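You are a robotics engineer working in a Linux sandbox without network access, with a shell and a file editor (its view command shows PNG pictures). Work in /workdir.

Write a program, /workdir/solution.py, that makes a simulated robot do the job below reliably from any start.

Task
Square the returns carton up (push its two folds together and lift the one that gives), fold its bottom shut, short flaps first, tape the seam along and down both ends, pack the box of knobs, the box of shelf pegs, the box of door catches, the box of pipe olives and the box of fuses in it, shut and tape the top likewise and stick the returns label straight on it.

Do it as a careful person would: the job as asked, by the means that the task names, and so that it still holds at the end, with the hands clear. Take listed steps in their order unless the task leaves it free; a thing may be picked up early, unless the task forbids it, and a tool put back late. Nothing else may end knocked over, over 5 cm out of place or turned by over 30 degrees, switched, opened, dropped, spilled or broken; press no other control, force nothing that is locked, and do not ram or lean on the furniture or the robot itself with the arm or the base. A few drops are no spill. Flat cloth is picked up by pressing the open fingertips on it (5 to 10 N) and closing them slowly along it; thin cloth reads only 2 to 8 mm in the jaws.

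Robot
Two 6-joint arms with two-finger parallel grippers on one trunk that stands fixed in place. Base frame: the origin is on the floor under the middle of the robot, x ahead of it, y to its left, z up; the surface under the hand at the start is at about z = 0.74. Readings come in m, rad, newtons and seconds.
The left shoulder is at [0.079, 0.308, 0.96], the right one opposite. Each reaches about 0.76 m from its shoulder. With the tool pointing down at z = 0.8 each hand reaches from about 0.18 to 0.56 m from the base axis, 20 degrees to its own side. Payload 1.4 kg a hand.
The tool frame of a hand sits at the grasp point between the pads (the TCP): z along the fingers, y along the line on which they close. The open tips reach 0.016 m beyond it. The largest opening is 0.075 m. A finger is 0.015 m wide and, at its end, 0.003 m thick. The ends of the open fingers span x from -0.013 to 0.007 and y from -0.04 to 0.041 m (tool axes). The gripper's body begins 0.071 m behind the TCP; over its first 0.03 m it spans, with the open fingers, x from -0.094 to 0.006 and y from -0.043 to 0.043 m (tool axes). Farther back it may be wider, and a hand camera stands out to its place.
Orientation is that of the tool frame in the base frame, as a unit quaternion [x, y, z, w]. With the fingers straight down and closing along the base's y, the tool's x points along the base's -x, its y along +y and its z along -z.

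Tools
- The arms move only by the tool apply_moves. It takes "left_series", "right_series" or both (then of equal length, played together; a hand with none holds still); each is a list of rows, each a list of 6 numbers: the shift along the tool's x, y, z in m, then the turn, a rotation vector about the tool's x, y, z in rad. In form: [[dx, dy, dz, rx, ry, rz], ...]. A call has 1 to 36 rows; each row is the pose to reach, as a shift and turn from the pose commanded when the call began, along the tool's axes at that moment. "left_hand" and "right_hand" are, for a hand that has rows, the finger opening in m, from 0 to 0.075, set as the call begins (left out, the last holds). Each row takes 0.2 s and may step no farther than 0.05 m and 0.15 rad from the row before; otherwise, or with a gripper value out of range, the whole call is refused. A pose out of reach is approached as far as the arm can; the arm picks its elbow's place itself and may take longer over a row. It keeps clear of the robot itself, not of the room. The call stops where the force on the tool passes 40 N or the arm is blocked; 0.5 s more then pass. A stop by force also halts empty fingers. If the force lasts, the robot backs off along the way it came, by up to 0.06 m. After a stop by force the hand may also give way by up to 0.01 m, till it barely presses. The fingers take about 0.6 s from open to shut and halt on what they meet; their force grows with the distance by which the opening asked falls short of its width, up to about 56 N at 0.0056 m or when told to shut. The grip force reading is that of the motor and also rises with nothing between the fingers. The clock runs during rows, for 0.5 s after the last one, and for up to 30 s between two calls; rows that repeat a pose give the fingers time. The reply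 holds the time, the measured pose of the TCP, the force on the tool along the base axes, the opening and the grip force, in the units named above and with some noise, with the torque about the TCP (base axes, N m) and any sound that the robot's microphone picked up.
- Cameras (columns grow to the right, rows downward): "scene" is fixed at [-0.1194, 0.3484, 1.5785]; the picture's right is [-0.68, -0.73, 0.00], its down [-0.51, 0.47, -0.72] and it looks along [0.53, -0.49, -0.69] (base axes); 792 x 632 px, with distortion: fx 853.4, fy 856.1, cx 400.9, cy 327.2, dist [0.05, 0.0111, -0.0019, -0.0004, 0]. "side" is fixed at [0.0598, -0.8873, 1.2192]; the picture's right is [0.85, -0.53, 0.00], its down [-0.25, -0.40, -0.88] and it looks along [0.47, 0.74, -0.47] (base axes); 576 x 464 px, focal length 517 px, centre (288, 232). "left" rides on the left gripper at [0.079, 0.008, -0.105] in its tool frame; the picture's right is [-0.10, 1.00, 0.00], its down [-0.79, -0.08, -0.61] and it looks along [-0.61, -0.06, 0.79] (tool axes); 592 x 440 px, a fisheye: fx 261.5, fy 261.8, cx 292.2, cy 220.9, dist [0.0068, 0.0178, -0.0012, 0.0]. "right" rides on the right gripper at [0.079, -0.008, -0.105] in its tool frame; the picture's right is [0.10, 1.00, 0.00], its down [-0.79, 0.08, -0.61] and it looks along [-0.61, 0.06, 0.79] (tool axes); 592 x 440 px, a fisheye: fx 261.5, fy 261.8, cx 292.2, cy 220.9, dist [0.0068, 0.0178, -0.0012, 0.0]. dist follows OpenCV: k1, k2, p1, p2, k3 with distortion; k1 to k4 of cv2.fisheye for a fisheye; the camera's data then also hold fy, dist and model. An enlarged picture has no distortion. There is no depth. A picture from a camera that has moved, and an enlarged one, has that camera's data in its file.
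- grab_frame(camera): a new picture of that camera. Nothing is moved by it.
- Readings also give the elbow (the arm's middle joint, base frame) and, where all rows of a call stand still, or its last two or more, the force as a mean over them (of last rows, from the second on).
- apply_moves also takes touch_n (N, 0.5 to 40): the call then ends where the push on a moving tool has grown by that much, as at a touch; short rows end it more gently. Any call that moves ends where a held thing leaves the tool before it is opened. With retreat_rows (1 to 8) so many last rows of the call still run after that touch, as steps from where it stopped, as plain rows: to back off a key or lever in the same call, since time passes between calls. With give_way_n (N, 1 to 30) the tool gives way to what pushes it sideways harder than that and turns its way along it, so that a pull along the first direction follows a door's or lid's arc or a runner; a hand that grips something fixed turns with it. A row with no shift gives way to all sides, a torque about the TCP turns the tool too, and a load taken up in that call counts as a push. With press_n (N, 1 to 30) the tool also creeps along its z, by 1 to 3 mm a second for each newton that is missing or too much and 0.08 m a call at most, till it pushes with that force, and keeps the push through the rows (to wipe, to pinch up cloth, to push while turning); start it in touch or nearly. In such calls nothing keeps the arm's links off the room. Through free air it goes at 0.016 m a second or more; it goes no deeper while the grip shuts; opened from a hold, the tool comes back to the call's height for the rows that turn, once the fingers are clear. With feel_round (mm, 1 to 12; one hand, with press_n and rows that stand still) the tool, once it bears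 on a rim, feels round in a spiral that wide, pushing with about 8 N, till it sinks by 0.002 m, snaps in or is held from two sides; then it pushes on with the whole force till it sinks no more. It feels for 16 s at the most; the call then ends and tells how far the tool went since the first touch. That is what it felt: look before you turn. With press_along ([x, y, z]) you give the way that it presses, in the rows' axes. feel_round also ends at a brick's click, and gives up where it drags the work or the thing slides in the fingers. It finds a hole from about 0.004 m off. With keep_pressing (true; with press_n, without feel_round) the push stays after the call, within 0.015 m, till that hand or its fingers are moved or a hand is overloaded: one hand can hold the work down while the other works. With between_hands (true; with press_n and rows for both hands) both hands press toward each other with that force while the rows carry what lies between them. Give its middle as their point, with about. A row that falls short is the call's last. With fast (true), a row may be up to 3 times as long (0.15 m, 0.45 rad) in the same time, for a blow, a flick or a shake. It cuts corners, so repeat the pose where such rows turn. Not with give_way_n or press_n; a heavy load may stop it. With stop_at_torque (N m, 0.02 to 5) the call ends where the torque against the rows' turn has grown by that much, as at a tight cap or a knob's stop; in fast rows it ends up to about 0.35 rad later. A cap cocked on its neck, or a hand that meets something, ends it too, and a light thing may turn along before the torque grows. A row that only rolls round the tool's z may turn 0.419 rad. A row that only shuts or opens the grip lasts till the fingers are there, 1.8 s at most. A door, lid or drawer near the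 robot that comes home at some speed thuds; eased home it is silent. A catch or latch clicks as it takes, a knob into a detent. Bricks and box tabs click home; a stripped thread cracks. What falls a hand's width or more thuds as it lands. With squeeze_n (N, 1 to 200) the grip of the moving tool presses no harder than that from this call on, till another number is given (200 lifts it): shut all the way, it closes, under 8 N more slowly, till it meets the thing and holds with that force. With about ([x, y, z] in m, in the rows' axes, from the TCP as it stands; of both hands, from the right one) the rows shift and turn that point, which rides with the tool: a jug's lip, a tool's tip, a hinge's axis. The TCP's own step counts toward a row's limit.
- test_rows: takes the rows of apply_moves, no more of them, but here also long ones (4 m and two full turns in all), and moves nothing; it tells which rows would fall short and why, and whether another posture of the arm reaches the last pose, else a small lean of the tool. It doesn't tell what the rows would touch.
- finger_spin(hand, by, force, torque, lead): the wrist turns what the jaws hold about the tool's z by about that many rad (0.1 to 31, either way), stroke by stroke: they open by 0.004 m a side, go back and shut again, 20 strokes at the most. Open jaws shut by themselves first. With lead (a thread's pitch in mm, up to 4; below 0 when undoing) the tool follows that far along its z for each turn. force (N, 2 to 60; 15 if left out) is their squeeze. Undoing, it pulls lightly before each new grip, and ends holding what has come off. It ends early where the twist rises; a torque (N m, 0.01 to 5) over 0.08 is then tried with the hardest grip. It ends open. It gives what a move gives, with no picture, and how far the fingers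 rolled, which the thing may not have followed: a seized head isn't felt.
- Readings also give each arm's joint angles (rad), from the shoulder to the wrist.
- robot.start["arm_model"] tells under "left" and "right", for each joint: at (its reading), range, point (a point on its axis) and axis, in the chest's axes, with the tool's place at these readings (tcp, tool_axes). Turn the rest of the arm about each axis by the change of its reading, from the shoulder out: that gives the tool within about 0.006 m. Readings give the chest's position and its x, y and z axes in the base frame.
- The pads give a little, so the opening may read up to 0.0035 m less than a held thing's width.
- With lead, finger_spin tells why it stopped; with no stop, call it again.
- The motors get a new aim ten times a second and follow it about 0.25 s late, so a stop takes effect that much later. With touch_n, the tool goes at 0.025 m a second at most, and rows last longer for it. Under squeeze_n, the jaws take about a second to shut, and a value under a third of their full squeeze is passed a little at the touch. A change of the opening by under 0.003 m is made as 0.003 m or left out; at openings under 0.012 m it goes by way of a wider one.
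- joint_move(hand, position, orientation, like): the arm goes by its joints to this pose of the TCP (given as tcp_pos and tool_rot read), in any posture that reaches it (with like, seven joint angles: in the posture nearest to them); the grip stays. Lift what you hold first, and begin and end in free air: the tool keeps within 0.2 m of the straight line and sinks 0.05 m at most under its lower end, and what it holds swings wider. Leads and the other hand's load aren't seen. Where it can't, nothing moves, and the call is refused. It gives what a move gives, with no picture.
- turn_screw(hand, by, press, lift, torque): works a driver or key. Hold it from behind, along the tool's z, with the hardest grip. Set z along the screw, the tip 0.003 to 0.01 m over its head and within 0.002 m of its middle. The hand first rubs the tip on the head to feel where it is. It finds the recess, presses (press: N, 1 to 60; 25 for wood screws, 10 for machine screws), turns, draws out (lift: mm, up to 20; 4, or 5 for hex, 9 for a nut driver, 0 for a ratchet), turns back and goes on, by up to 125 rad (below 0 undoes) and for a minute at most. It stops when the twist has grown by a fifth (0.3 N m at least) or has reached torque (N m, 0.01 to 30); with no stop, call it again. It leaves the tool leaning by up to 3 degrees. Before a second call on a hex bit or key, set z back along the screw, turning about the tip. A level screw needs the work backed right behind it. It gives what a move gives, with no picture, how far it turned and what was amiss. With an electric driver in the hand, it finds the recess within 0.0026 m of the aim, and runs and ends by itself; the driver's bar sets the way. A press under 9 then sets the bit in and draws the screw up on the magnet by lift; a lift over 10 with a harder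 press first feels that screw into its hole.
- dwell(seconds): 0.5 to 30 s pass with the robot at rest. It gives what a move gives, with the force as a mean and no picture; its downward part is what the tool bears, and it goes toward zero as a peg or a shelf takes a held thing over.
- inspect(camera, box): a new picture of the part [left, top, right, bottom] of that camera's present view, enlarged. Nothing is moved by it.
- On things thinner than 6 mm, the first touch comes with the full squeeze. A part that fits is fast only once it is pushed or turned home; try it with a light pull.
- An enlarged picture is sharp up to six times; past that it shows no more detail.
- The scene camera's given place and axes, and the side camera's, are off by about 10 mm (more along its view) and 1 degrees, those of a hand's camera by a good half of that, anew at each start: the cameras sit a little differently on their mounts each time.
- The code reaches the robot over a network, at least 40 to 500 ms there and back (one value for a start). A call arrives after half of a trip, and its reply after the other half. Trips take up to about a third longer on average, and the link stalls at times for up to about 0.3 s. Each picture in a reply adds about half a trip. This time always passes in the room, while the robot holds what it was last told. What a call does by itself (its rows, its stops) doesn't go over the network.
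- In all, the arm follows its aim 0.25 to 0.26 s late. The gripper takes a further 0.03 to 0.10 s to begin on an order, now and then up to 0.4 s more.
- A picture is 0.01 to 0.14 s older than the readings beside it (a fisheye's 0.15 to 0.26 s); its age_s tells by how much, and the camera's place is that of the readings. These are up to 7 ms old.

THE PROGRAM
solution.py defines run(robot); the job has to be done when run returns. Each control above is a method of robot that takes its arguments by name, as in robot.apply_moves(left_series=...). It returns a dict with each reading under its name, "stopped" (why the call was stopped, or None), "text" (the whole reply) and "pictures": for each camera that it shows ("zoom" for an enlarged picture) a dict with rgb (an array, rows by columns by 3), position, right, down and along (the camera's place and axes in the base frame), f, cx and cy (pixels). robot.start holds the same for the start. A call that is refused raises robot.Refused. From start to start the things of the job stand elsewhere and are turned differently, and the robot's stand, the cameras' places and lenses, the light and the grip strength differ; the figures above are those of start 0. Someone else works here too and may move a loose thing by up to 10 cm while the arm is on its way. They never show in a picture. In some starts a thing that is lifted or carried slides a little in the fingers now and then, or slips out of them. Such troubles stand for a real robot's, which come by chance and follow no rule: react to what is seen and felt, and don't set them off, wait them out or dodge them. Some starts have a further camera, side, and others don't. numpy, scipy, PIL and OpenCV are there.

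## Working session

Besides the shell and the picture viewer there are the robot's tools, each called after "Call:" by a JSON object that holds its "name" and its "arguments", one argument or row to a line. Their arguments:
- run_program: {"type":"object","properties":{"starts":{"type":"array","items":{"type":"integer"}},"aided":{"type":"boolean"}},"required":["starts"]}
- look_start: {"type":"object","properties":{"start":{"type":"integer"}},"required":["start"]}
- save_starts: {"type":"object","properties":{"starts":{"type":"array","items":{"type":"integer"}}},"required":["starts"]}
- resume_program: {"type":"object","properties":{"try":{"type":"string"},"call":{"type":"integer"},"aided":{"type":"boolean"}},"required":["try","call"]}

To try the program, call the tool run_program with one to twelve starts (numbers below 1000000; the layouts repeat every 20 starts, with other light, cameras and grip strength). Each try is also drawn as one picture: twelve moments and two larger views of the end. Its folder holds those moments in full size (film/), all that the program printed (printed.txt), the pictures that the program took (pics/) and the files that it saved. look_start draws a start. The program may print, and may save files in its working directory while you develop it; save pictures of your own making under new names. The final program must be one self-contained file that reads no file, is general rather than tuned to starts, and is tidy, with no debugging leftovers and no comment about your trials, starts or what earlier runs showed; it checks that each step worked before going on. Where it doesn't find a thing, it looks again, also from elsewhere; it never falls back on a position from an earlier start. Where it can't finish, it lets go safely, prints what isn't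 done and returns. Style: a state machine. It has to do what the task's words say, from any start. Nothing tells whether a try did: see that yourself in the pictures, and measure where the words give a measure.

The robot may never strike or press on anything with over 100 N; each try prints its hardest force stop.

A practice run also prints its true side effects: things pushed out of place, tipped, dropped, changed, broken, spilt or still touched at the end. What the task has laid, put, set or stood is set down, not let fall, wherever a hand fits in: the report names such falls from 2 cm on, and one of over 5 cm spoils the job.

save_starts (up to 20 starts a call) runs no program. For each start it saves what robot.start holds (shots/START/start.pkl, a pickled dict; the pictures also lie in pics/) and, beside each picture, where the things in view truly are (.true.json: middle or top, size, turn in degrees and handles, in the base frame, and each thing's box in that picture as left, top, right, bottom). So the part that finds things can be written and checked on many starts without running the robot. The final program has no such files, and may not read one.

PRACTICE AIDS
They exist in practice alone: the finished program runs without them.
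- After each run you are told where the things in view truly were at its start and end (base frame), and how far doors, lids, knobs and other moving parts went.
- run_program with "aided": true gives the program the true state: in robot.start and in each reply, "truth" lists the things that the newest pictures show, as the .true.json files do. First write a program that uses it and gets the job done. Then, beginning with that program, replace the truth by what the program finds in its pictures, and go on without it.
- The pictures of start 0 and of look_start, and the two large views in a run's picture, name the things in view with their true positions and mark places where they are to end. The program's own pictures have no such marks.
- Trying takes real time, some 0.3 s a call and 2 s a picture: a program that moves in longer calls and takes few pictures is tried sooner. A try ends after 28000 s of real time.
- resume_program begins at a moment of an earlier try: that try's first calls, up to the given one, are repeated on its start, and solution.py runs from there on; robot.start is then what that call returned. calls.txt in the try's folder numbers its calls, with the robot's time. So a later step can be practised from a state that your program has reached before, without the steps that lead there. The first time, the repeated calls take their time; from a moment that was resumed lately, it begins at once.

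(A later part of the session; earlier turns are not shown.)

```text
truly, parts that move: returns carton front bottom flap turns from 90 (shut) to 0 (open) degrees: 0 at the start, -5.5 to 90.3 on the way, 90 at the end; returns carton left bottom flap turns from 90 (shut) to 0 (open) degrees: 0 at the start, 0 to 139 on the way, 89.7 at the end; returns carton back bottom flap turns from 90 (shut) to 0 (open) degrees: 0 at the start, -5 to 90.3 on the way, 90 at the end; returns carton right bottom flap turns from 90 (shut) to 0 (open) degrees: -0 at the start, -1.2 to 161.4 on the way, 89.7 at the end; returns carton left wall turns from 90 (shut) to 0 (open) degrees: 2 at the start, 2 to 135 on the way, 87.7 at the end; returns carton back wall turns from 90 (shut) to 0 (open) degrees: 178 at the start, 45 to 178 on the way, 92.3 at the end; returns carton right wall turns from 90 (shut) to 0 (open) degrees: 2 at the start, 2 to 135 on the way, 87.7 at the end; returns carton left top flap turns from 90 (shut) to 0 (open) degrees: 0 at the start, -0.1 to 152.6 on the way, 92.5 at the end
The carton is packed, taped and labelled.

start 275: the program ran to its end; ended at 1244 s after 781 calls; force stops 0; side effects: none; picture: runs/073_start275/film.png
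truly, at the start (base frame, m): returns carton middle [0.379, -0.229, 0.742], turned -85.0 degrees; box of knobs middle [0.343, -0.007, 0.758], turned 2.0 degrees; returns carton inside top [0.334, -0.233, 0.828], turned -85.0 degrees; box of shelf pegs middle [0.32, 0.079, 0.755], turned 111.0 degrees; box of door catches middle [0.38, 0.232, 0.757], turned -67.0 degrees; box of pipe olives middle [0.452, 0.06, 0.756], turned 81.0 degrees; box of fuses middle [0.468, -0.03, 0.754], turned 16.0 degrees; returns label middle [0.546, 0.141, 0.815], turned -88.0 degrees; returns carton left wall middle [0.375, -0.194, 0.749], turned to 2.0 degrees (shut 90.0, open 0.0); returns carton left bottom flap middle [0.286, -0.202, 0.749], turned to 0.0 degrees (shut 90.0, open 0.0); returns carton front bottom flap middle [0.285, -0.238, 0.742], turned to 0.0 degrees (shut 90.0, open 0.0); returns carton left top flap middle [0.465, -0.185, 0.749], turned to 0.0 degrees (shut 90.0, open 0.0); returns carton front top flap middle [0.472, -0.22, 0.742], turned to 0.0 degrees (shut 90.0, open 0.0); returns carton back wall middle [0.395, -0.398, 0.752], turned to 178.0 degrees (shut 90.0, open 0.0); returns carton back bottom flap middle [0.301, -0.407, 0.752], turned to 0.0 degrees (shut 90.0, open 0.0); returns carton right wall middle [0.398, -0.433, 0.745], turned to 2.0 degrees (shut 90.0, open 0.0)
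truly, at the end (base frame, m): returns carton middle [0.53, -0.097, 0.792], turned -52.0 degrees; box of knobs middle [0.508, -0.117, 0.765], turned 129.0 degrees; returns carton inside top [0.462, -0.151, 0.748], turned -52.0 degrees; box of shelf pegs middle [0.464, -0.152, 0.758], turned -51.0 degrees; box of door catches middle [0.423, -0.185, 0.764], turned 129.0 degrees; box of pipe olives middle [0.501, -0.124, 0.799], turned -51.0 degrees; box of fuses middle [0.427, -0.18, 0.795], turned 129.0 degrees; returns label middle [0.427, -0.183, 0.845], turned -141.0 degrees; returns carton back top flap middle [0.43, -0.181, 0.843], turned to 90.2 degrees (shut 90.0, open 0.0); returns carton right top flap middle [0.511, -0.214, 0.839], turned to 90.0 degrees (shut 90.0, open 0.0); returns carton front top flap middle [0.496, -0.124, 0.843], turned to 90.2 degrees (shut 90.0, open 0.0); returns carton left top flap middle [0.415, -0.09, 0.839], turned to 90.0 degrees (shut 90.0, open 0.0); returns carton left wall middle [0.387, -0.057, 0.792], turned to 88.8 degrees (shut 90.0, open 0.0); returns carton back wall middle [0.396, -0.207, 0.792], turned to 91.2 degrees (shut 90.0, open 0.0); returns carton right wall middle [0.539, -0.248, 0.792], turned to 88.8 degrees (shut 90.0, open 0.0); returns carton back bottom flap middle [0.43, -0.181, 0.742], turned to 90.0 degrees (shut 90.0, open 0.0)
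truly, parts that move: returns carton left wall turns from 90 (shut) to 0 (open) degrees: 2 at the start, 2 to 135 on the way, 88.8 at the end; returns carton left bottom flap turns from 90 (shut) to 0 (open) degrees: 0 at the start, -0.4 to 154.6 on the way, 89.7 at the end; returns carton front bottom flap turns from 90 (shut) to 0 (open) degrees: 0 at the start, -4.5 to 90.3 on the way, 90 at the end; returns carton left top flap turns from 90 (shut) to 0 (open) degrees: 0 at the start, -0.1 to 146 on the way, 90 at the end; returns carton front top flap turns from 90 (shut) to 0 (open) degrees: 0 at the start, -0.4 to 90.3 on the way, 90.2 at the end; returns carton back wall turns from 90 (shut) to 0 (open) degrees: 178 at the start, 45 to 178 on the way, 91.2 at the end; returns carton back bottom flap turns from 90 (shut) to 0 (open) degrees: 0 at the start, -3.1 to 90.3 on the way, 90 at the end; returns carton right wall turns from 90 (shut) to 0 (open) degrees: 2 at the start, 2 to 135 on the way, 88.8 at the end
The carton is packed, taped and labelled.
```

```bash
cd /workdir; for s in 268 274 266 273 282 292 281 287 269 296 299 275; do echo "== $s: $(grep -E "  tape [0-9?]|label off" runs/073_start$s/trace.txt | sed 's/  tape //' | cut -c1-64 | tr '\n' ' ' | sed 's/9\{12,\}/9+/g')"; grep "  lag" runs/073_start$s/trace.txt | tr '\n' ' '; grep "=== DONE" runs/073_start$s/trace.txt; done; n=$(grep -n -m1 "left the tool" runs/073_start268/trace.txt | cut -d: -f1); sed -n "$((n-8)),$((n+24))p" runs/073_start268/trace.txt | cut -c1-200
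```

```text
== 268: ?55555667788888888888888889+ 9999999999 9999999999 
  lag 0.0006 == 274: 9+899999999 9999999999 9999999999 7778889+ 9999999999 9999999999   label off [-0.  0. -0.] 0.5 
  lag 0.0194 === DONE call 944 t=1324.4 real 2345
== 266: 95565666665556667889+ 9999999999 9999999999 8889+ 9999999999 9999999999   label off [-0.001  0.005  0.   ] -0.2 
  lag 0.0191 === DONE call 845 t=1006.8 real 1926
== 273: 9+88? 7666665555 9999999999 55566777777766666666666677778889+ 9999999999 9999999999   label off [-0.001  0.    -0.001] 0.7 
  lag 0.0157 === DONE call 1216 t=1466.6 real 2811
== 282: 67777777777777766666666666666777789+? 9999999999 9999999999 9+8888777776666556666555666666677788899999999 9999999999 9999999999   label off [ 0.     0.004 -0.   ] -2.0 
  lag 0.0203 === DONE call 885 t=1032.0 real 2062
== 292: 9+089? 9999999999 9999999999 33332223333344444555566677889+ 9999999999 9999999999   label off [-0.005  0.002  0.   ] -0.6 
  lag 0.0114 === DONE call 1167 t=1358.9 real 2546
== 281: 4444555667889+ 9999999999 9999999999 9+ 9999999999 9999999999   label off [-0.003  0.004 -0.   ] 1.3 
  lag 0.0228 === DONE call 1047 t=1227.0 real 2370
== 287: 9+89+ 9999999999 9999999999 65545444455566678889+ 9999999999 9999999999   label off [-0.005  0.004 -0.   ] -0.7 
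  lag 0.0235 === DONE call 923 t=1023.6 real 1998
== 269: 933233334455667789+ 9999999999 9999999999 4344445556677789+ 9999999999 9999999999   label off [-0.001 -0.003 -0.   ] -0.5 
  lag 0.0156 === DONE call 847 t=1147.4 real 2103
== 296: 66778889+ 9999999999 9999999999 77778889+ 9999999999 9999999999   label off [-0.     0.004 -0.   ] -0.1 
  lag 0.0095 === DONE call 889 t=1082.5 real 2077
== 299: 988766655555444444444444445555555555666566667777899999999999 9999999999 9999999999 767777777788888888888888877777777777777767767777878889999999 9999999999 9999999999   label off [0.001 0.005 0.   ] -0.2 
  lag 0.012 === DONE call 936 t=1186.3 real 2246
== 275: 33333333333333334444445556666677889+??? 9877777788 9999999999 999888887766666667677777888889+ 9999999999 9999999999   label off [ 0.002 -0.003  0.   ] 0.2 
  lag 0.0153 === DONE call 781 t=1241.9 real 2228
    [663] t=810.6 r p=[476,-652,803] e=[0,0,-3] a=0 q=0.83/0.83 F=[0,-1,0] w=54
    [664] t=811.6 r p=[475,-652,806] e=[-1,0,0] a=0 q=0.81/0.81 F=[2,-2,-1] w=54
    [665] t=812.8 r p=[480,-649,766] e=[-3,0,-1] a=0 F=[-1,1,0] w=54
    [666] t=813.8 r p=[483,-648,766] e=[1,1,-1] a=0 F=[0,0,1] w=54
    [667] t=815.3 r p=[484,-648,765] e=[1,1,-2] a=0 q=0.84/0.84 F=[-4,3,0] w=22/56
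    [668] t=816.7 r p=[475,-649,809] e=[1,4,-7] a=0 q=0.83/0.78 F=[-2,2,-5] w=22/56
  taping [105] [35] 0.016 | 0.016 [-0.07  0.  ] [ 0.42 -0.   -0.91] | 0.018 [-0.04   0.064] [ 0.6  -0.74 -0.31] | 0.016 [-0.05   0.048] [ 0.59 -0.73 -0.34]
  plan tape the carton where it stands: 0.0218 (1 of 1)
    [670] t=820.2 r p=[575,-557,946] e=[0,0,0] a=0 F=[0,-1,0] w=0 | stopped: stopped in row 11 (right hand): the held thing left the tool; the commanded pose is now the measured one
!!! TROUBLE TOP_TAPE stopped in row 11 (right hand): the held thing left the tool
    [673] t=822.6 l p=[407,122,990] e=[0,-1,0] a=0 F=[3,0,0] w=0 r p=[582,-546,960] e=[4,5,11] a=3 F=[-1,1,0] w=0
    [674] t=823.8 l p=[407,122,990] e=[0,0,0] a=0 F=[0,0,-1] w=0
    [675] t=825.6 r p=[581,-547,963] e=[3,4,14] a=3 F=[1,0,0] w=0
    [677] t=828.2 r p=[507,-499,880] e=[-2,2,-4] a=1 F=[1,-1,-1] w=0
  see find tape gun [679] sc+ri share 0.94 m 0.94 n 78 0.94 p [ 0.723 -0.545  0.771] yaw 103.9 TRUE [0.717, -0.551, 0.769] 103.0 0
=== TOP_TAPE call 679 t=828.2 real 1551
    [681] t=830.9 l p=[282,-33,1047] e=[-2,-1,-2] a=0 F=[-1,1,-2] w=0 r p=[452,-263,942] e=[-1,-2,-1] a=0 F=[2,-2,0] w=0
  see watch [684] sc+le+ri share 0.97 m 0.97 n 509 0.97/0.96/0.97 p [ 0.471 -0.157  0.793] wall [ 0.409 -0.217  0.793] yaw -48.5 up 1.00 corner 92 flaps [92, 48, 89, 50] TRUE [0.536, -0.098, 0.792] ya
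=== TOP_TAPE call 684 t=830.9 real 1558
  see watch [687] sc+le+ri share 0.97 m 0.97 n 508 0.98/0.96/0.96 p [ 0.471 -0.157  0.793] wall [ 0.409 -0.217  0.793] yaw -48.5 up 1.00 corner 92 flaps [92, 48, 89, 50] TRUE [0.536, -0.098, 0.792] ya
  taping [105] [35] 0.016 | 0.018 [-0.07  0.  ] [ 0.5  -0.   -0.87] | 0.019 [-0.04   0.064] [ 0.68 -0.6  -0.42] | 0.016 [-0.05   0.048] [ 0.59 -0.74 -0.34]
  plan shift the gun: -1.0000 (0 of 1)
!!! TROUBLE TOP_TAPE the arms can't shift the gun
    [688] t=833.4 l p=[281,-33,1047] e=[-1,-1,0] a=0 F=[0,0,1] w=0 r p=[451,-263,941] e=[-1,0,-1] a=0 F=[0,0,0] w=0
    [689] t=834.6 l p=[281,-33,1047] e=[-1,-1,0] a=0 F=[0,-1,0] w=0
=== TOP_TAPE call 689 t=834.6 real 1566
    [691] t=835.9 l p=[284,-33,1049] e=[-1,-1,0] a=0 F=[-1,2,-2] w=0 r p=[440,-255,945] e=[-2,0,-1] a=0 F=[2,-2,0] w=0
  see watch [694] sc+le+ri share 0.96 m 0.96 n 509 0.97/0.96/0.96 p [ 0.471 -0.157  0.793] wall [ 0.409 -0.217  0.793] yaw -48.5 up 1.00 corner 92 flaps [93, 48, 89, 50] TRUE [0.536, -0.098, 0.792] ya
=== TOP_TAPE call 694 t=835.9 real 1572
  see watch [697] sc+le+ri share 0.96 m 0.96 n 509 0.98/0.96/0.95 p [ 0.471 -0.157  0.793] wall [ 0.409 -0.217  0.793] yaw -48.5 up 1.00 corner 92 flaps [93, 48, 89, 50] TRUE [0.536, -0.098, 0.792] ya
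  taping [105] [35] 0.017 | 0.018 [-0.07  0.  ] [ 0.5  -0.   -0.87] | 0.017 [-0.04   0.064] [ 0.59 -0.74 -0.31] | 0.016 [-0.05   0.048] [ 0.59 -0.74 -0.34]
  plan shift the gun: -1.0000 (0 of 1)
!!! TROUBLE TOP_TAPE the arms can't shift the gun
```

```bash
cd /workdir; ls; wc -l src/*.py
```

```text
__pycache__
allmock.sh
bak
devlib.py
ed.py
exp
go.sh
last.sh
lib.py
m.py
mk.sh
mock.py
old
pics
py
runs
rv.py
see.sh
shots
smoke.py
solution.py
src
st.sh
start0
svall.sh
tmp
tools_montage.py
tr.sh
tv.sh
   316 src/a_geom.py
   115 src/b_room.py
   311 src/c_motion.py
   276 src/d_things.py
   260 src/e_sight.py
   210 src/f_eyes.py
   328 src/g_bench.py
   128 src/h_survey.py
   263 src/i_boxes.py
   543 src/j_carton.py
   374 src/k_tape.py
   121 src/l_label.py
   145 src/m_job.py
    84 src/z_dev.py
  3474 total
```

```bash
cd /workdir; cat src/k_tape.py
```

```text
# ----------------------------------------------------------------------------
# Taping. The right hand draws the gun over the carton from its +x end to its -x end, the handle leading,
# while the left hand holds the flaps and the carton down.
# ----------------------------------------------------------------------------
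AT_END, ON_TOP, DOWN_THE_END = END + ROLLER, LID + ROLLER, LID - 0.052
HOLDING, STEADYING, BRACED = vec(2, 0, -15), vec(0, -2.5, -13), vec(-2, -1.5, -14)


def handle_grip(place, lean, side, cant=0.0):
    """The tool in the gun's frame, leaning toward the roller and canted round the handle.
    Its camera is on the roller's side, or (-1) on the other."""
    R = rot(X, cant) @ axes(vec(np.sin(lean), 0, -np.cos(lean)), x=times(side, X))
    return pose(vec(place, HANDLE[1], 0.008 * np.abs(cant) - 0.002), R)


HANDLE_OPENING = 0.054
WORKING_GRIP = handle_grip(-0.19, rad(22), 1)


def gun_at(carton, x, z, tilt):
    """The gun with its roller at a place in the plane of the seam, its handle raised by some angle (degrees)."""
    ahead = vec(np.cos(rad(tilt)), 0, -np.sin(rad(tilt)))
    side = vec(np.sin(rad(tilt)), 0, np.cos(rad(tilt)))
    return carton.T @ pose(vec(x, 0, z), columns(ahead, side, np.cross(ahead, side)))


def gun_way(first, last):
    """Places, tilts and pushes of the gun: up the first end, along the top, over the edge, down the other end,
    the cut, and away."""
    x = vec(AT_END, AT_END, 0.075, 0, ROLLER - END, -END, -AT_END - 0.012, -AT_END, -AT_END, -AT_END - 0.03)
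    z = vec(DOWN_THE_END, LID, *[ON_TOP] * 3, ON_TOP + 0.008, ON_TOP, *[DOWN_THE_END] * 3)
    tilt = vec(first, first, first - 20, (first + last) / 2 - 10, last + 10, last, last, last, 60, 55)
    return x, z, tilt, vec((-6, -6, 0, 0, 0, 0, 0, 6, 5, 0), 0, (0, 0, -7, -7, -7, 0, 0, 0, 0, 0))


class Taping(Folding):
    def rate_handle(self, poses):
        """How well the right hand can come down on the lying gun in each of some poses."""
        return self.rate("right", chained(over(poses, 0.07), poses), HANDLE_OPENING, ("table", GUN), gripped=self.room["table"])

    def shift_gun(self, places, worth):
        """Takes the gun to the best of some places, or part of the way there: close over the table, or,
        if only a canted hand reaches it, along the table in a grip too light to roll it."""
        def way(place, share):
            return between(gun.T @ pose(HANDLE), place @ pose(HANDLE), share) @ pose(-HANDLE)

        gun, arm, shares, stages = self.things[GUN], self.arms["right"], vec(1, 0.65, 0.35), vec(0.25, 0.5, 0.75)
        keep = np.argsort(-worth)[:150]
        places, worth = way(places[keep, None], shares).reshape(-1, 4, 4), (worth[keep, None] - 0.1 * (1 - shares)).ravel()
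        room = self.room_at(gun, way(places[:, None], np.append(stages, 1)).reshape(-1, 4, 4), [GUN]).reshape(-1, 4).min(1)
        free = room > min(self.room_at(gun, gun.T[None], [GUN])[0] - 0.004, 0.004)
        places, worth = places[free], worth[free]
        place, lean, side, cant = choices((-0.195, -0.235, -0.275), rad([-34, -22, -10, 0, 10, 22, 34, 46]), (1, -1),
                                          rad([0, -12, -28, -42, -54, 12, 28, 42]))
        grips = handle_grip(place, lean, side, cant)
        picks = self.rate_handle(gun.T @ grips)
        picks[gaps_of(arm.balls(arm.linkage.inverse(gun.T @ grips[:, 0])[0], 0.02), [], gripped=gun.bounds()) < -0.008] = -1
        ease = 1.5 * np.minimum(picks, 0.016) + (0.2 * place - 0.04 * np.abs(cant) - 0.015 * np.abs(lean))[:, 0] + self.whim(len(picks))
        plans = [(-1,)]
        for i in [i for i in np.argsort(-ease) if picks[i] > 0.003 and len(places)]:
            room = np.minimum(self.rate_handle(places[:, None] @ grips[i]),
                              self.rate("right", way(places[:, None], stages) @ grips[i], 0.02, ("table", GUN)))
            score = np.where(room > 0.003, ease[i] + np.minimum(room, 0.014) + worth + 1, -1)
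            if score.max() > 0:
                plans.append((score.max(), i, np.argmax(score)))
            if len(plans) > 10:
                break
        _, i, k = plans[best(np.array([plan[0] for plan in plans]), "shift the gun")]
        note("  gun to", origin(places[k]).round(3), deg(yaw_of(axis(places[k], 0))).round(), worth[k].round(3), picks[i].round(3), place[i], deg(lean[i]), side[i], deg(cant[i]))  # DEV
        dragged = abs(cant[i, 0]) > rad(20)
        self.grasp("right", GUN, grips[i, 0], HANDLE_OPENING, squeeze=18 if dragged else None)
        gun = self.things[GUN]
        poses = way(places[k], np.linspace(0, 1, 9)) @ grips[i, 0]
        if dragged:
            arm.weight = 0.0
            self.move({"right": Path(poses, 2 * unit(origin(poses[-1]) - origin(poses[0])), NOWHERE)}, speed=0.06, turn=0.35, hold=1)
        else:
            self.move({"right": raised(poses, 0.012)}, speed=0.08, turn=0.5, hold=1)
        self.leave("right", places[k], HANDLE_OPENING)

    def gun_places(self, reach, turns):
        """Free places for the gun round the one where it was found, and how far they are from that."""
        line = np.linspace(-reach, reach, 15 if reach > 0.03 else 5)
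        dx, dy, turn = choices(line, line, turns)
        middle = self.taken_from.get(GUN, self.things[GUN].T) @ pose(GUN_MIDDLE)
        places = (shifted(middle, vec(dx, dy, 0)) @ pose(R=rot(Z, turn)) @ pose(-GUN_MIDDLE))[:, 0]
        zone = [block(site, LENGTH + 0.3, WIDTH + 0.15, 0.3) for site in (self.bottom_site, self.top_site) if reach > 0.03]
        free = self.room_at(self.things[GUN], places, [GUN], zone) > 0.015
        return places[free], (np.hypot(dx, dy) + 0.08 * np.abs(turn))[free, 0]

    def resting_places(self):
        """Places where the gun can be taken and laid down in the working grip."""
        places, far = self.gun_places(0.22, rad(np.arange(0, 101, 10)))
        room = self.rate_handle(places[:, None] @ WORKING_GRIP)
        return places[room > 0.008], (np.minimum(room, 0.018) - 0.1 * far)[room > 0.008]

    def berth(self):
        """The room that the gun needs on its way to the best of those places."""
        gun, (places, worth) = self.things[GUN], self.resting_places()
        way = between(gun.T, places[np.argmax(worth)], vec(0.5, 1)) if len(places) else []
        return [(T, half + 0.02) for place in way for T, half in gun.placed(place).bounds()]

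    def take_gun(self):
        for _ in range(4):
            if self.rate_handle(self.things[GUN].T @ WORKING_GRIP[None, None])[0] < 0.004:
                self.shift_gun(*self.resting_places())
        self.pick("right", GUN, WORKING_GRIP, HANDLE_OPENING)

    def lay_gun(self):
        places, worth = self.resting_places()
        self.put("right", places[best(worth + 1, "lay the gun down")], HANDLE_OPENING)

    def stow_gun(self):
        """Puts the gun back as it was found."""
        for _ in range(5):
            distance, angle = gap(self.things[GUN].T @ pose(GUN_MIDDLE), self.taken_from[GUN] @ pose(GUN_MIDDLE))
            if distance < 0.026 and angle < rad(14):
                return
            places, far = self.gun_places(0.014, rad([-8, -4, 0, 4, 8]))
            self.shift_gun(places, -0.6 * far)
        raise Trouble("the gun isn't back in its place")

    def plan_taping(self, carton):
        """The gun's tilts at the two ends, and the left hand's holds: across the seam, beside it, and behind the gun.
        The last has to be near the middle, or the gun would spin the carton round it."""
        shut, right, left = carton.folded(range(4), SHUT), self.arms["right"], self.arms["left"]
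        gun, in_hand = Gun(), inv(WORKING_GRIP)
        held = np.column_stack([at(in_hand, gun.balls()[:, :3]), gun.balls()[:, 3]])
        first, last = choices((95, 100, 105, 110), (20, 25, 30, 35))
        x, z, tilt, push = gun_way(first[:, 0], last[:, 0])
        poses = gun_at(carton, x, z, tilt) @ WORKING_GRIP
        wrench = (Path(poses, np.tile(along(carton.T, push), (len(poses), 1)), origin(in_hand)).wrench
                  + Path(poses, (gun.weight - right.weight) * Z, at(in_hand, gun.middle)).wrench).reshape(len(poses), -1, 6)
        room = self.rate("right", poses, 0.02, ["carton", GUN], touched=shut.blocks(), held=held, wrench=wrench)
        k = int(np.argmax(np.minimum(room, 0.015) - 0.0002 * (np.abs(first - 105) + np.abs(last - 30))[:, 0]))
        postures = right.bearing(poses[k], wrench[k])
        (middles, radii), (commanded, _) = (right.linkage.balls(Q, 0.02, held) for Q in postures)

        def hold(poses, width, force, stages, cost, **exempt):
            """The robot keeps the arms apart as they are commanded, which is well ahead of where they press."""
            other = middles[stages].reshape(-1, 3), np.tile(radii, len(middles[stages]))
            wrench = np.append(along(carton.T, force), NOWHERE)
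            room = np.minimum(self.rate("left", chained(raised(poses, 0.073), poses), width, ["carton", GUN], other=other, **exempt),
                              self.rate("left", poses, width, list(self.room), wrench=wrench))
            told = left.bearing(poses[:, 0], wrench)[1]
            strain = left.strain(poses[:, 0], told)
            room, fine = np.minimum(room, 0.1 - 0.095 * strain), room > -0.01
            told_other = commanded[stages, :FINGERS.stop].reshape(-1, 3), np.tile(radii[:FINGERS.stop], len(middles[stages]))
            for Q in (told[fine], left.linkage.inverse(raised(poses[fine, 0], 0.035))[0]):
                P, sizes = left.balls(Q)
                room[fine] = np.minimum(room[fine], off_balls(P[:, :BODY.start], sizes[:BODY.start], *told_other) - 0.023)
            i = int(np.argmax(2 * np.minimum(room, 0.016) - 0.014 * strain - cost[:, 0] + self.whim(len(cost))))
            return room[i], inv(carton.T) @ poses[i, 0]

        x, lean, tip, turn, face = choices((-0.01, -0.03, -0.05, -0.07), rad(np.arange(0, 46, 5)), rad([-8, 0, 8]), rad([-15, 0, 15]), (0, math.pi))
        across = hold(carton.T @ tip_at(vec(x, 0, LID), rot(X, tip) @ aimed(turn, lean, face)), OPEN, 1.2 * HOLDING, slice(3),
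                      0.05 * np.abs(x + 0.03) + 0.02 * np.abs(tip) + 0.015 * np.abs(turn), gripped=shut.blocks())
        x, yaw, lean, roll = choices((-0.1, -0.08, -0.06, -0.04, -0.02), rad(np.arange(-130, -19, 10)),
                                     rad(np.arange(30, 73, 7)), rad(np.arange(-180, 180, 30)))
        beside = hold(tip_at(at(carton.T, vec(x, 0.064, LID)), aimed(yaw, lean, roll)), 0, STEADYING, slice(2, 7),
                      0.1 * np.abs(x + 0.04), touched=shut.blocks())
        x, y, yaw, lean, roll = choices((-0.07, -0.05, -0.03), (0.012, 0.03, 0.048), rad(np.arange(-140, -59, 10)),
                                        rad(np.arange(35, 71, 7)), rad(np.arange(-180, 180, 30)))
        behind = hold(tip_at(at(carton.T, vec(x, y, LID)), aimed(yaw, lean, roll)), 0, BRACED, slice(6, None),
                      0.15 * np.abs(x + 0.03) + 0.4 * y, touched=shut.blocks())
        rooms, holds = zip(across, beside, behind)
        note("  taping", first[k], last[k], room[k].round(3), *(f"| {r:.3f} {at(T, TIP)[:2].round(3)} {axis(T, 2).round(2)}" for r, T in zip(rooms, holds)))  # DEV
        return min(room[k], *rooms), (first[k, 0], last[k, 0]), holds

    def set_for_taping(self):
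        """Where the arms have little room for taping the carton, draws it to a place at the site where they have more."""
        self.watch()
        for _ in range(2):
            room = self.plan_taping(self.carton)[0]
            if room > (0.008, 0.004)[self.tries[self.state] % 2] and gap(self.carton.T, self.set_at(self.site).T)[0] < 0.05:
                return
            goals = [self.set_at(nudged(self.site, vec(x, -0.004, 0, 0, 0, rad(turn))))
                     for x, turn in ((0.004, 1), (0.014, 4), (-0.01, -1), (0.025, 6))]
            rooms = np.array([self.plan_taping(goal)[0] for goal in goals]) - 0.001 * np.arange(len(goals))
            if rooms.max() < min(room + 0.003, 0.01):
                return
            self.draw_to(goals[np.argmax(rooms)])

    def hold_flaps(self, hold):
        """Presses both long flaps down with the open left hand, then narrows it to the seam."""
        self.travel({"left": raised(self.carton.T @ hold, 0.072)}, {"left": OPEN}, margin=0.015)
        self.confirm_carton(["left"])
        T, push = self.carton.T @ hold, along(self.carton.T, HOLDING)
        self.move({"left": raised(T, 0.066)})
        self.settle("left")
        self.move({"left": Path(raised(T, vec(0.045, 0.02, 0)), times(vec(0.13, 0.67, 1.2), push))}, speed=0.06)
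        if self.off_course("left")[2] > 0.018:
            raise Trouble("the flaps haven't gone down")
        self.eyes.expect(self.carton.folded(range(4), SHUT), carton_doubt(0.006, 0.04, 0.03, dict.fromkeys(LONG, 0.05)))
        self.watch(["left"])
        aside = abs(at(inv(self.carton.T) @ self.arms["left"].now, TIP)[1])
        note("  hold aside", round(aside, 4))  # DEV
        if aside > 0.016:
            raise Trouble("the left hand has slid off the seam")
        self.move({"left": Path(T, push)}, grip={"left": 0.028 + 1.6 * aside}, hold=3)
        self.eyes.expect(self.carton.folded(range(4), SHUT), carton_doubt(0.004, 0.03, 0.02))

    def gauge_gun(self):
        """Looks at the gun in the hand, for where its roller is."""
        name, grip, width = self.holding["right"]
        tool = self.arms["right"].now
        gun = HeldGun(tool, grip)
        views = self.views(corners(gun.bounds()))
        for view in views:
            view.screen = view.screen[:-len(self.arms["right"].held)]
        fit = self.eyes.refine(gun, views, vec(0.003, 0.001, 0.003, 0.01, 0.05, 0.01), self.screens(), starts=(30, 4, 1))
        self.show("gauge", views, fit)  # DEV
        note("  roller in hand off by", (1000 * at(inv(gun.T), origin(fit.thing.T))).round(1))  # DEV
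        if fit.share < 0.25:
            raise Slipped("the gun has slipped in the hand")
        if fit.share > 0.4:
            self.holding["right"] = name, inv(fit.thing.T) @ tool, width

    def roller(self):
        """Where the gun's roller is, in the carton's frame."""
        p = origin(inv(self.carton.T) @ self.arms["right"].now @ inv(self.holding["right"][1]))
        note("    roller", (1000 * p).round(), self.heard.count("rip"), "snap" in self.heard)  # DEV
        return p

    def draw(self, x, z, tilt, push=NOWHERE, speed=0.04, lead=NOWHERE, brace=None, hold=0):
        """Takes the roller through some places with some push, and has the left hand change its own to brace."""
        grip = self.holding["right"][1]
        poses = shifted(gun_at(self.carton, np.atleast_1d(x), z, np.asarray(tilt, float)) @ grip, along(self.carton.T, lead))
        paths = {"right": Path(poses, along(self.carton.T, push), origin(inv(grip)))}
        if brace is not None:
            paths["left"] = Path(self.arms["left"].goal, along(self.carton.T, brace))
        self.move(paths, speed, 0.45, hold=hold)
        self.check_hold("right")

    def roll_end(self, end, start, stop, tilt, brace):
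        """Rolls up or down an end of the carton; again, if the roller slips over the edge or too little tape
        is heard to come off. Gives the roller's distance along the carton."""
        for attempt, force in enumerate((6, 6.5, 7)):
            self.heard = []
            self.draw(end * (AT_END + 0.012), start, tilt, speed=0.06)
            self.settle("right")
            self.draw(end * (AT_END - 0.006), start, tilt)
            x, lead = self.roller()[0], NOWHERE
            for share in (0.5, 1):
                self.draw(x, start, tilt, -end * share * force * X, 0.08, lead, brace)
                there = self.roller()
                lead = -min(2 * max(there[2] - start, 0), 0.025) * Z
                if abs(there[0] - x) > 0.02:
                    start -= 0.005 * (start > stop)
                    break
            else:
                self.draw(x, stop, tilt, -end * force * X, lead=lead * (start < stop), hold=1)
                there = self.roller()
                if abs(there[0] - x) < 0.02 and (self.heard.count("rip") >= 2 or attempt):
                    return x
            clear = there[2] + 0.012 * (there[2] > LID)
            self.draw(vec(there[0], end * (AT_END + 0.012)), clear, tilt, speed=0.08)
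            self.eyes.loosen(carton_doubt(0.005, 0.05))
            self.watch(["left"])
        raise Trouble("the roller doesn't stay on the carton's end")

    def roll_top(self, start, places, z, tilts, lead=NOWHERE):
        """Presses the roller on the seam, rolls it from place to place, steering by where it has got to,
        and eases it off."""
        self.draw(start, z, np.interp(start, *tilts), vec(-1, 0, -8), 0.08, lead * Y, hold=1)
        for x in places:
            self.draw(x, z, np.interp(x, *tilts), -7.5 * Z, 0.05, lead)
            there = self.roller()
            lead = np.clip(lead + (vec(x, 0, 0) - there) * (0.8, 0.6, 0), -0.02, 0.02)
            if abs(there[0] - x) > 0.045 or abs(there[1]) > 0.03 or there[2] < z - 0.025:
                raise Trouble("the roller has left the seam")
        self.draw(there[0], z, np.interp(x, *tilts), speed=0.08)
        return lead

    def start_strip(self, first, on_top):
        """Tapes up the first end and over the edge. Gives the roller's height on the top, and its lead there."""
        self.gauge_gun()
        self.watch()
        x = self.roll_end(1, DOWN_THE_END, LID - 0.012, first, HOLDING + 0.5 * X)
        self.draw(x, self.roller()[2], first, speed=0.08, brace=HOLDING - X)
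        self.heard = []
        self.draw(vec(x + 0.004, x, END - 0.012), vec(LID, LID + 0.026, LID + 0.022), first - vec(0, 5, 10), speed=0.06)
        self.settle("right")
        self.draw(END - 0.012, ON_TOP - 0.006, first - 10)
        z = min(self.roller()[2], ON_TOP - 0.002)
        lead = self.roll_top(END - 0.012, (0.085, 0.062), z, on_top)
        if "rip" not in self.heard:
            raise Trouble("no tape comes off on the seam")
        return z, lead

    def tape(self):
        """One strip: up the first end, along the seam, down the other end, and the cut."""
        self.set_for_taping()
        self.take_gun()
        score, (first, last), (across, beside, behind) = self.plan_taping(self.carton)
        best(np.array([score + 0.006]), "tape the carton where it stands")
        xs, zs, tilts, _ = gun_way(first, last)
        self.approach("right", gun_at(self.carton, xs[:3] + vec(0.035, 0, 0), zs[:3], tilts[:3]) @ WORKING_GRIP, margin=0.018)
        self.check_hold("right")
        unheld, on_top = self.carton, (xs[4:0:-1], tilts[4:0:-1])
        try:
            self.hold_flaps(across)
            z, lead = self.start_strip(first, on_top)
        except Trouble:
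            self.eyes.expect(unheld.placed(self.carton.T), carton_doubt(0.004, 0.03))
            raise
        self.shift_hold(beside)
        self.roll_top(self.roller()[0] + 0.005, (0.025, -0.015, -0.055, -0.085, -0.1, xs[4]), z, on_top, lead)
        self.draw(xs[5:7], z + vec(0.008, 0), last, speed=0.06)
        self.shift_hold(behind)
        x = self.roll_end(-1, z - 0.023, DOWN_THE_END, last, BRACED)
        self.cut(x)
        self.taped = self.state
        self.draw(x - vec(0, 0.03), DOWN_THE_END, 55, speed=0.08, brace=STEADYING)
        self.lift_left()
        self.travel({"left": PARKED["left"]})
        self.draw(x - 0.035, LID + 0.04, 55, speed=0.12)
        self.lay_gun()

    def lift_left(self):
        T = self.arms["left"].now
        self.move({"left": chained(T, raised(T, 0.055))}, speed=0.12)

    def shift_hold(self, hold):
        """Takes the left hand off the carton and presses it down elsewhere with a fingertip."""
        self.lift_left()
        self.travel({"left": raised(self.carton.T @ hold, 0.035)}, {"left": 0}, margin=0.012)
        self.eyes.loosen(carton_doubt(0.004, 0.04, flaps=dict.fromkeys(LONG, 0.06)))
        self.watch(["left"])
        away, push = np.sign(at(hold, TIP)[0] - self.roller()[0]) * X, along(self.carton.T, STEADYING)
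        for farther in (0, 0.012, 0.025):
            T = self.carton.T @ shifted(hold, farther * away)
            with contextlib.suppress(Crowded):
                return self.move({"left": Path(chained(raised(T, 0.02), T, T), times(vec(0, 0, 1), push))}, speed=0.08, tested=True)
        raise Trouble("the left hand finds no room on the carton")

    def cut(self, x):
        """Tilts the gun against the end till its blade is heard to part the tape."""
        self.heard = []
        for tilt, force in ((45, 4), (56, 5), (66, 6), (75, 6)):
            there = self.roller()[0]
            if "snap" in self.heard:
                return
            if there > x + 0.03:
                raise Trouble("the roller has slipped off the carton's end")
            self.draw(there, DOWN_THE_END, tilt, force * X, speed=0.05)

    def taped_share(self, line, hand, normal):
        """How much of a line on the carton shows tape: it has another colour than the card beside it, or a glare."""
        P = at(self.carton.T, line[:, None, None] + times([(-0.01, -0.014, -0.037, -0.046), (0.01, 0.014, 0.037, 0.046)], Y) + 0.002 * normal)
        self.face(hand, P[::4, 0, 0], along(self.carton.T, normal), 0.7)
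        view = self.eyes.take(hand)
        tones, seen = view.sample(P, self.carton.blocks())
        more = tones[:, :, :2].mean(2) - tones[:, :, 2:].mean(2)
        more[..., 0] = 0.5 * np.maximum(more[..., 0], 0)
        seen = seen.all(2)
        shown = (norm(more) * seen).sum(1) > 0.06 * seen.sum(1)
        note("  tape", "".join("?" if not s.any() else str(int(np.clip(30 * m[s].mean(), 0, 9))) for m, s in zip(norm(more), seen)))  # DEV
        im = view.rgb.copy(); [cv2.circle(im, tuple(p.round().astype(int).tolist()), 1, (0, 255, 0), -1) for p in view.project(P[::3]).reshape(-1, 2)]; cv2.imwrite(f"see/{self.calls():04d}_tape.jpg", im[:, :, ::-1])  # DEV
        return shown[seen.any(1)].mean() if seen.any() else 0.0

    def check_tape(self):
        self.stand_back()
        self.eyes.loosen(carton_doubt(0.006, 0.05, flaps=dict.fromkeys(LONG, 0.04)))
        self.watch()
        if self.least(LONG) < 70:
            return False
        self.eyes.carton = self.carton.folded(range(4), SHUT)
        down = LID - np.arange(0.006, 0.034, 0.003)
        return (self.taped_share(vec(np.arange(0.006 - END, END - 0.005, 0.004), 0, LID), "right", Z) > 0.92
                and self.taped_share(vec(END, 0, down), "right", X) > 0.75
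                and self.taped_share(vec(-END, 0, down), "left", -X) > 0.75)
```

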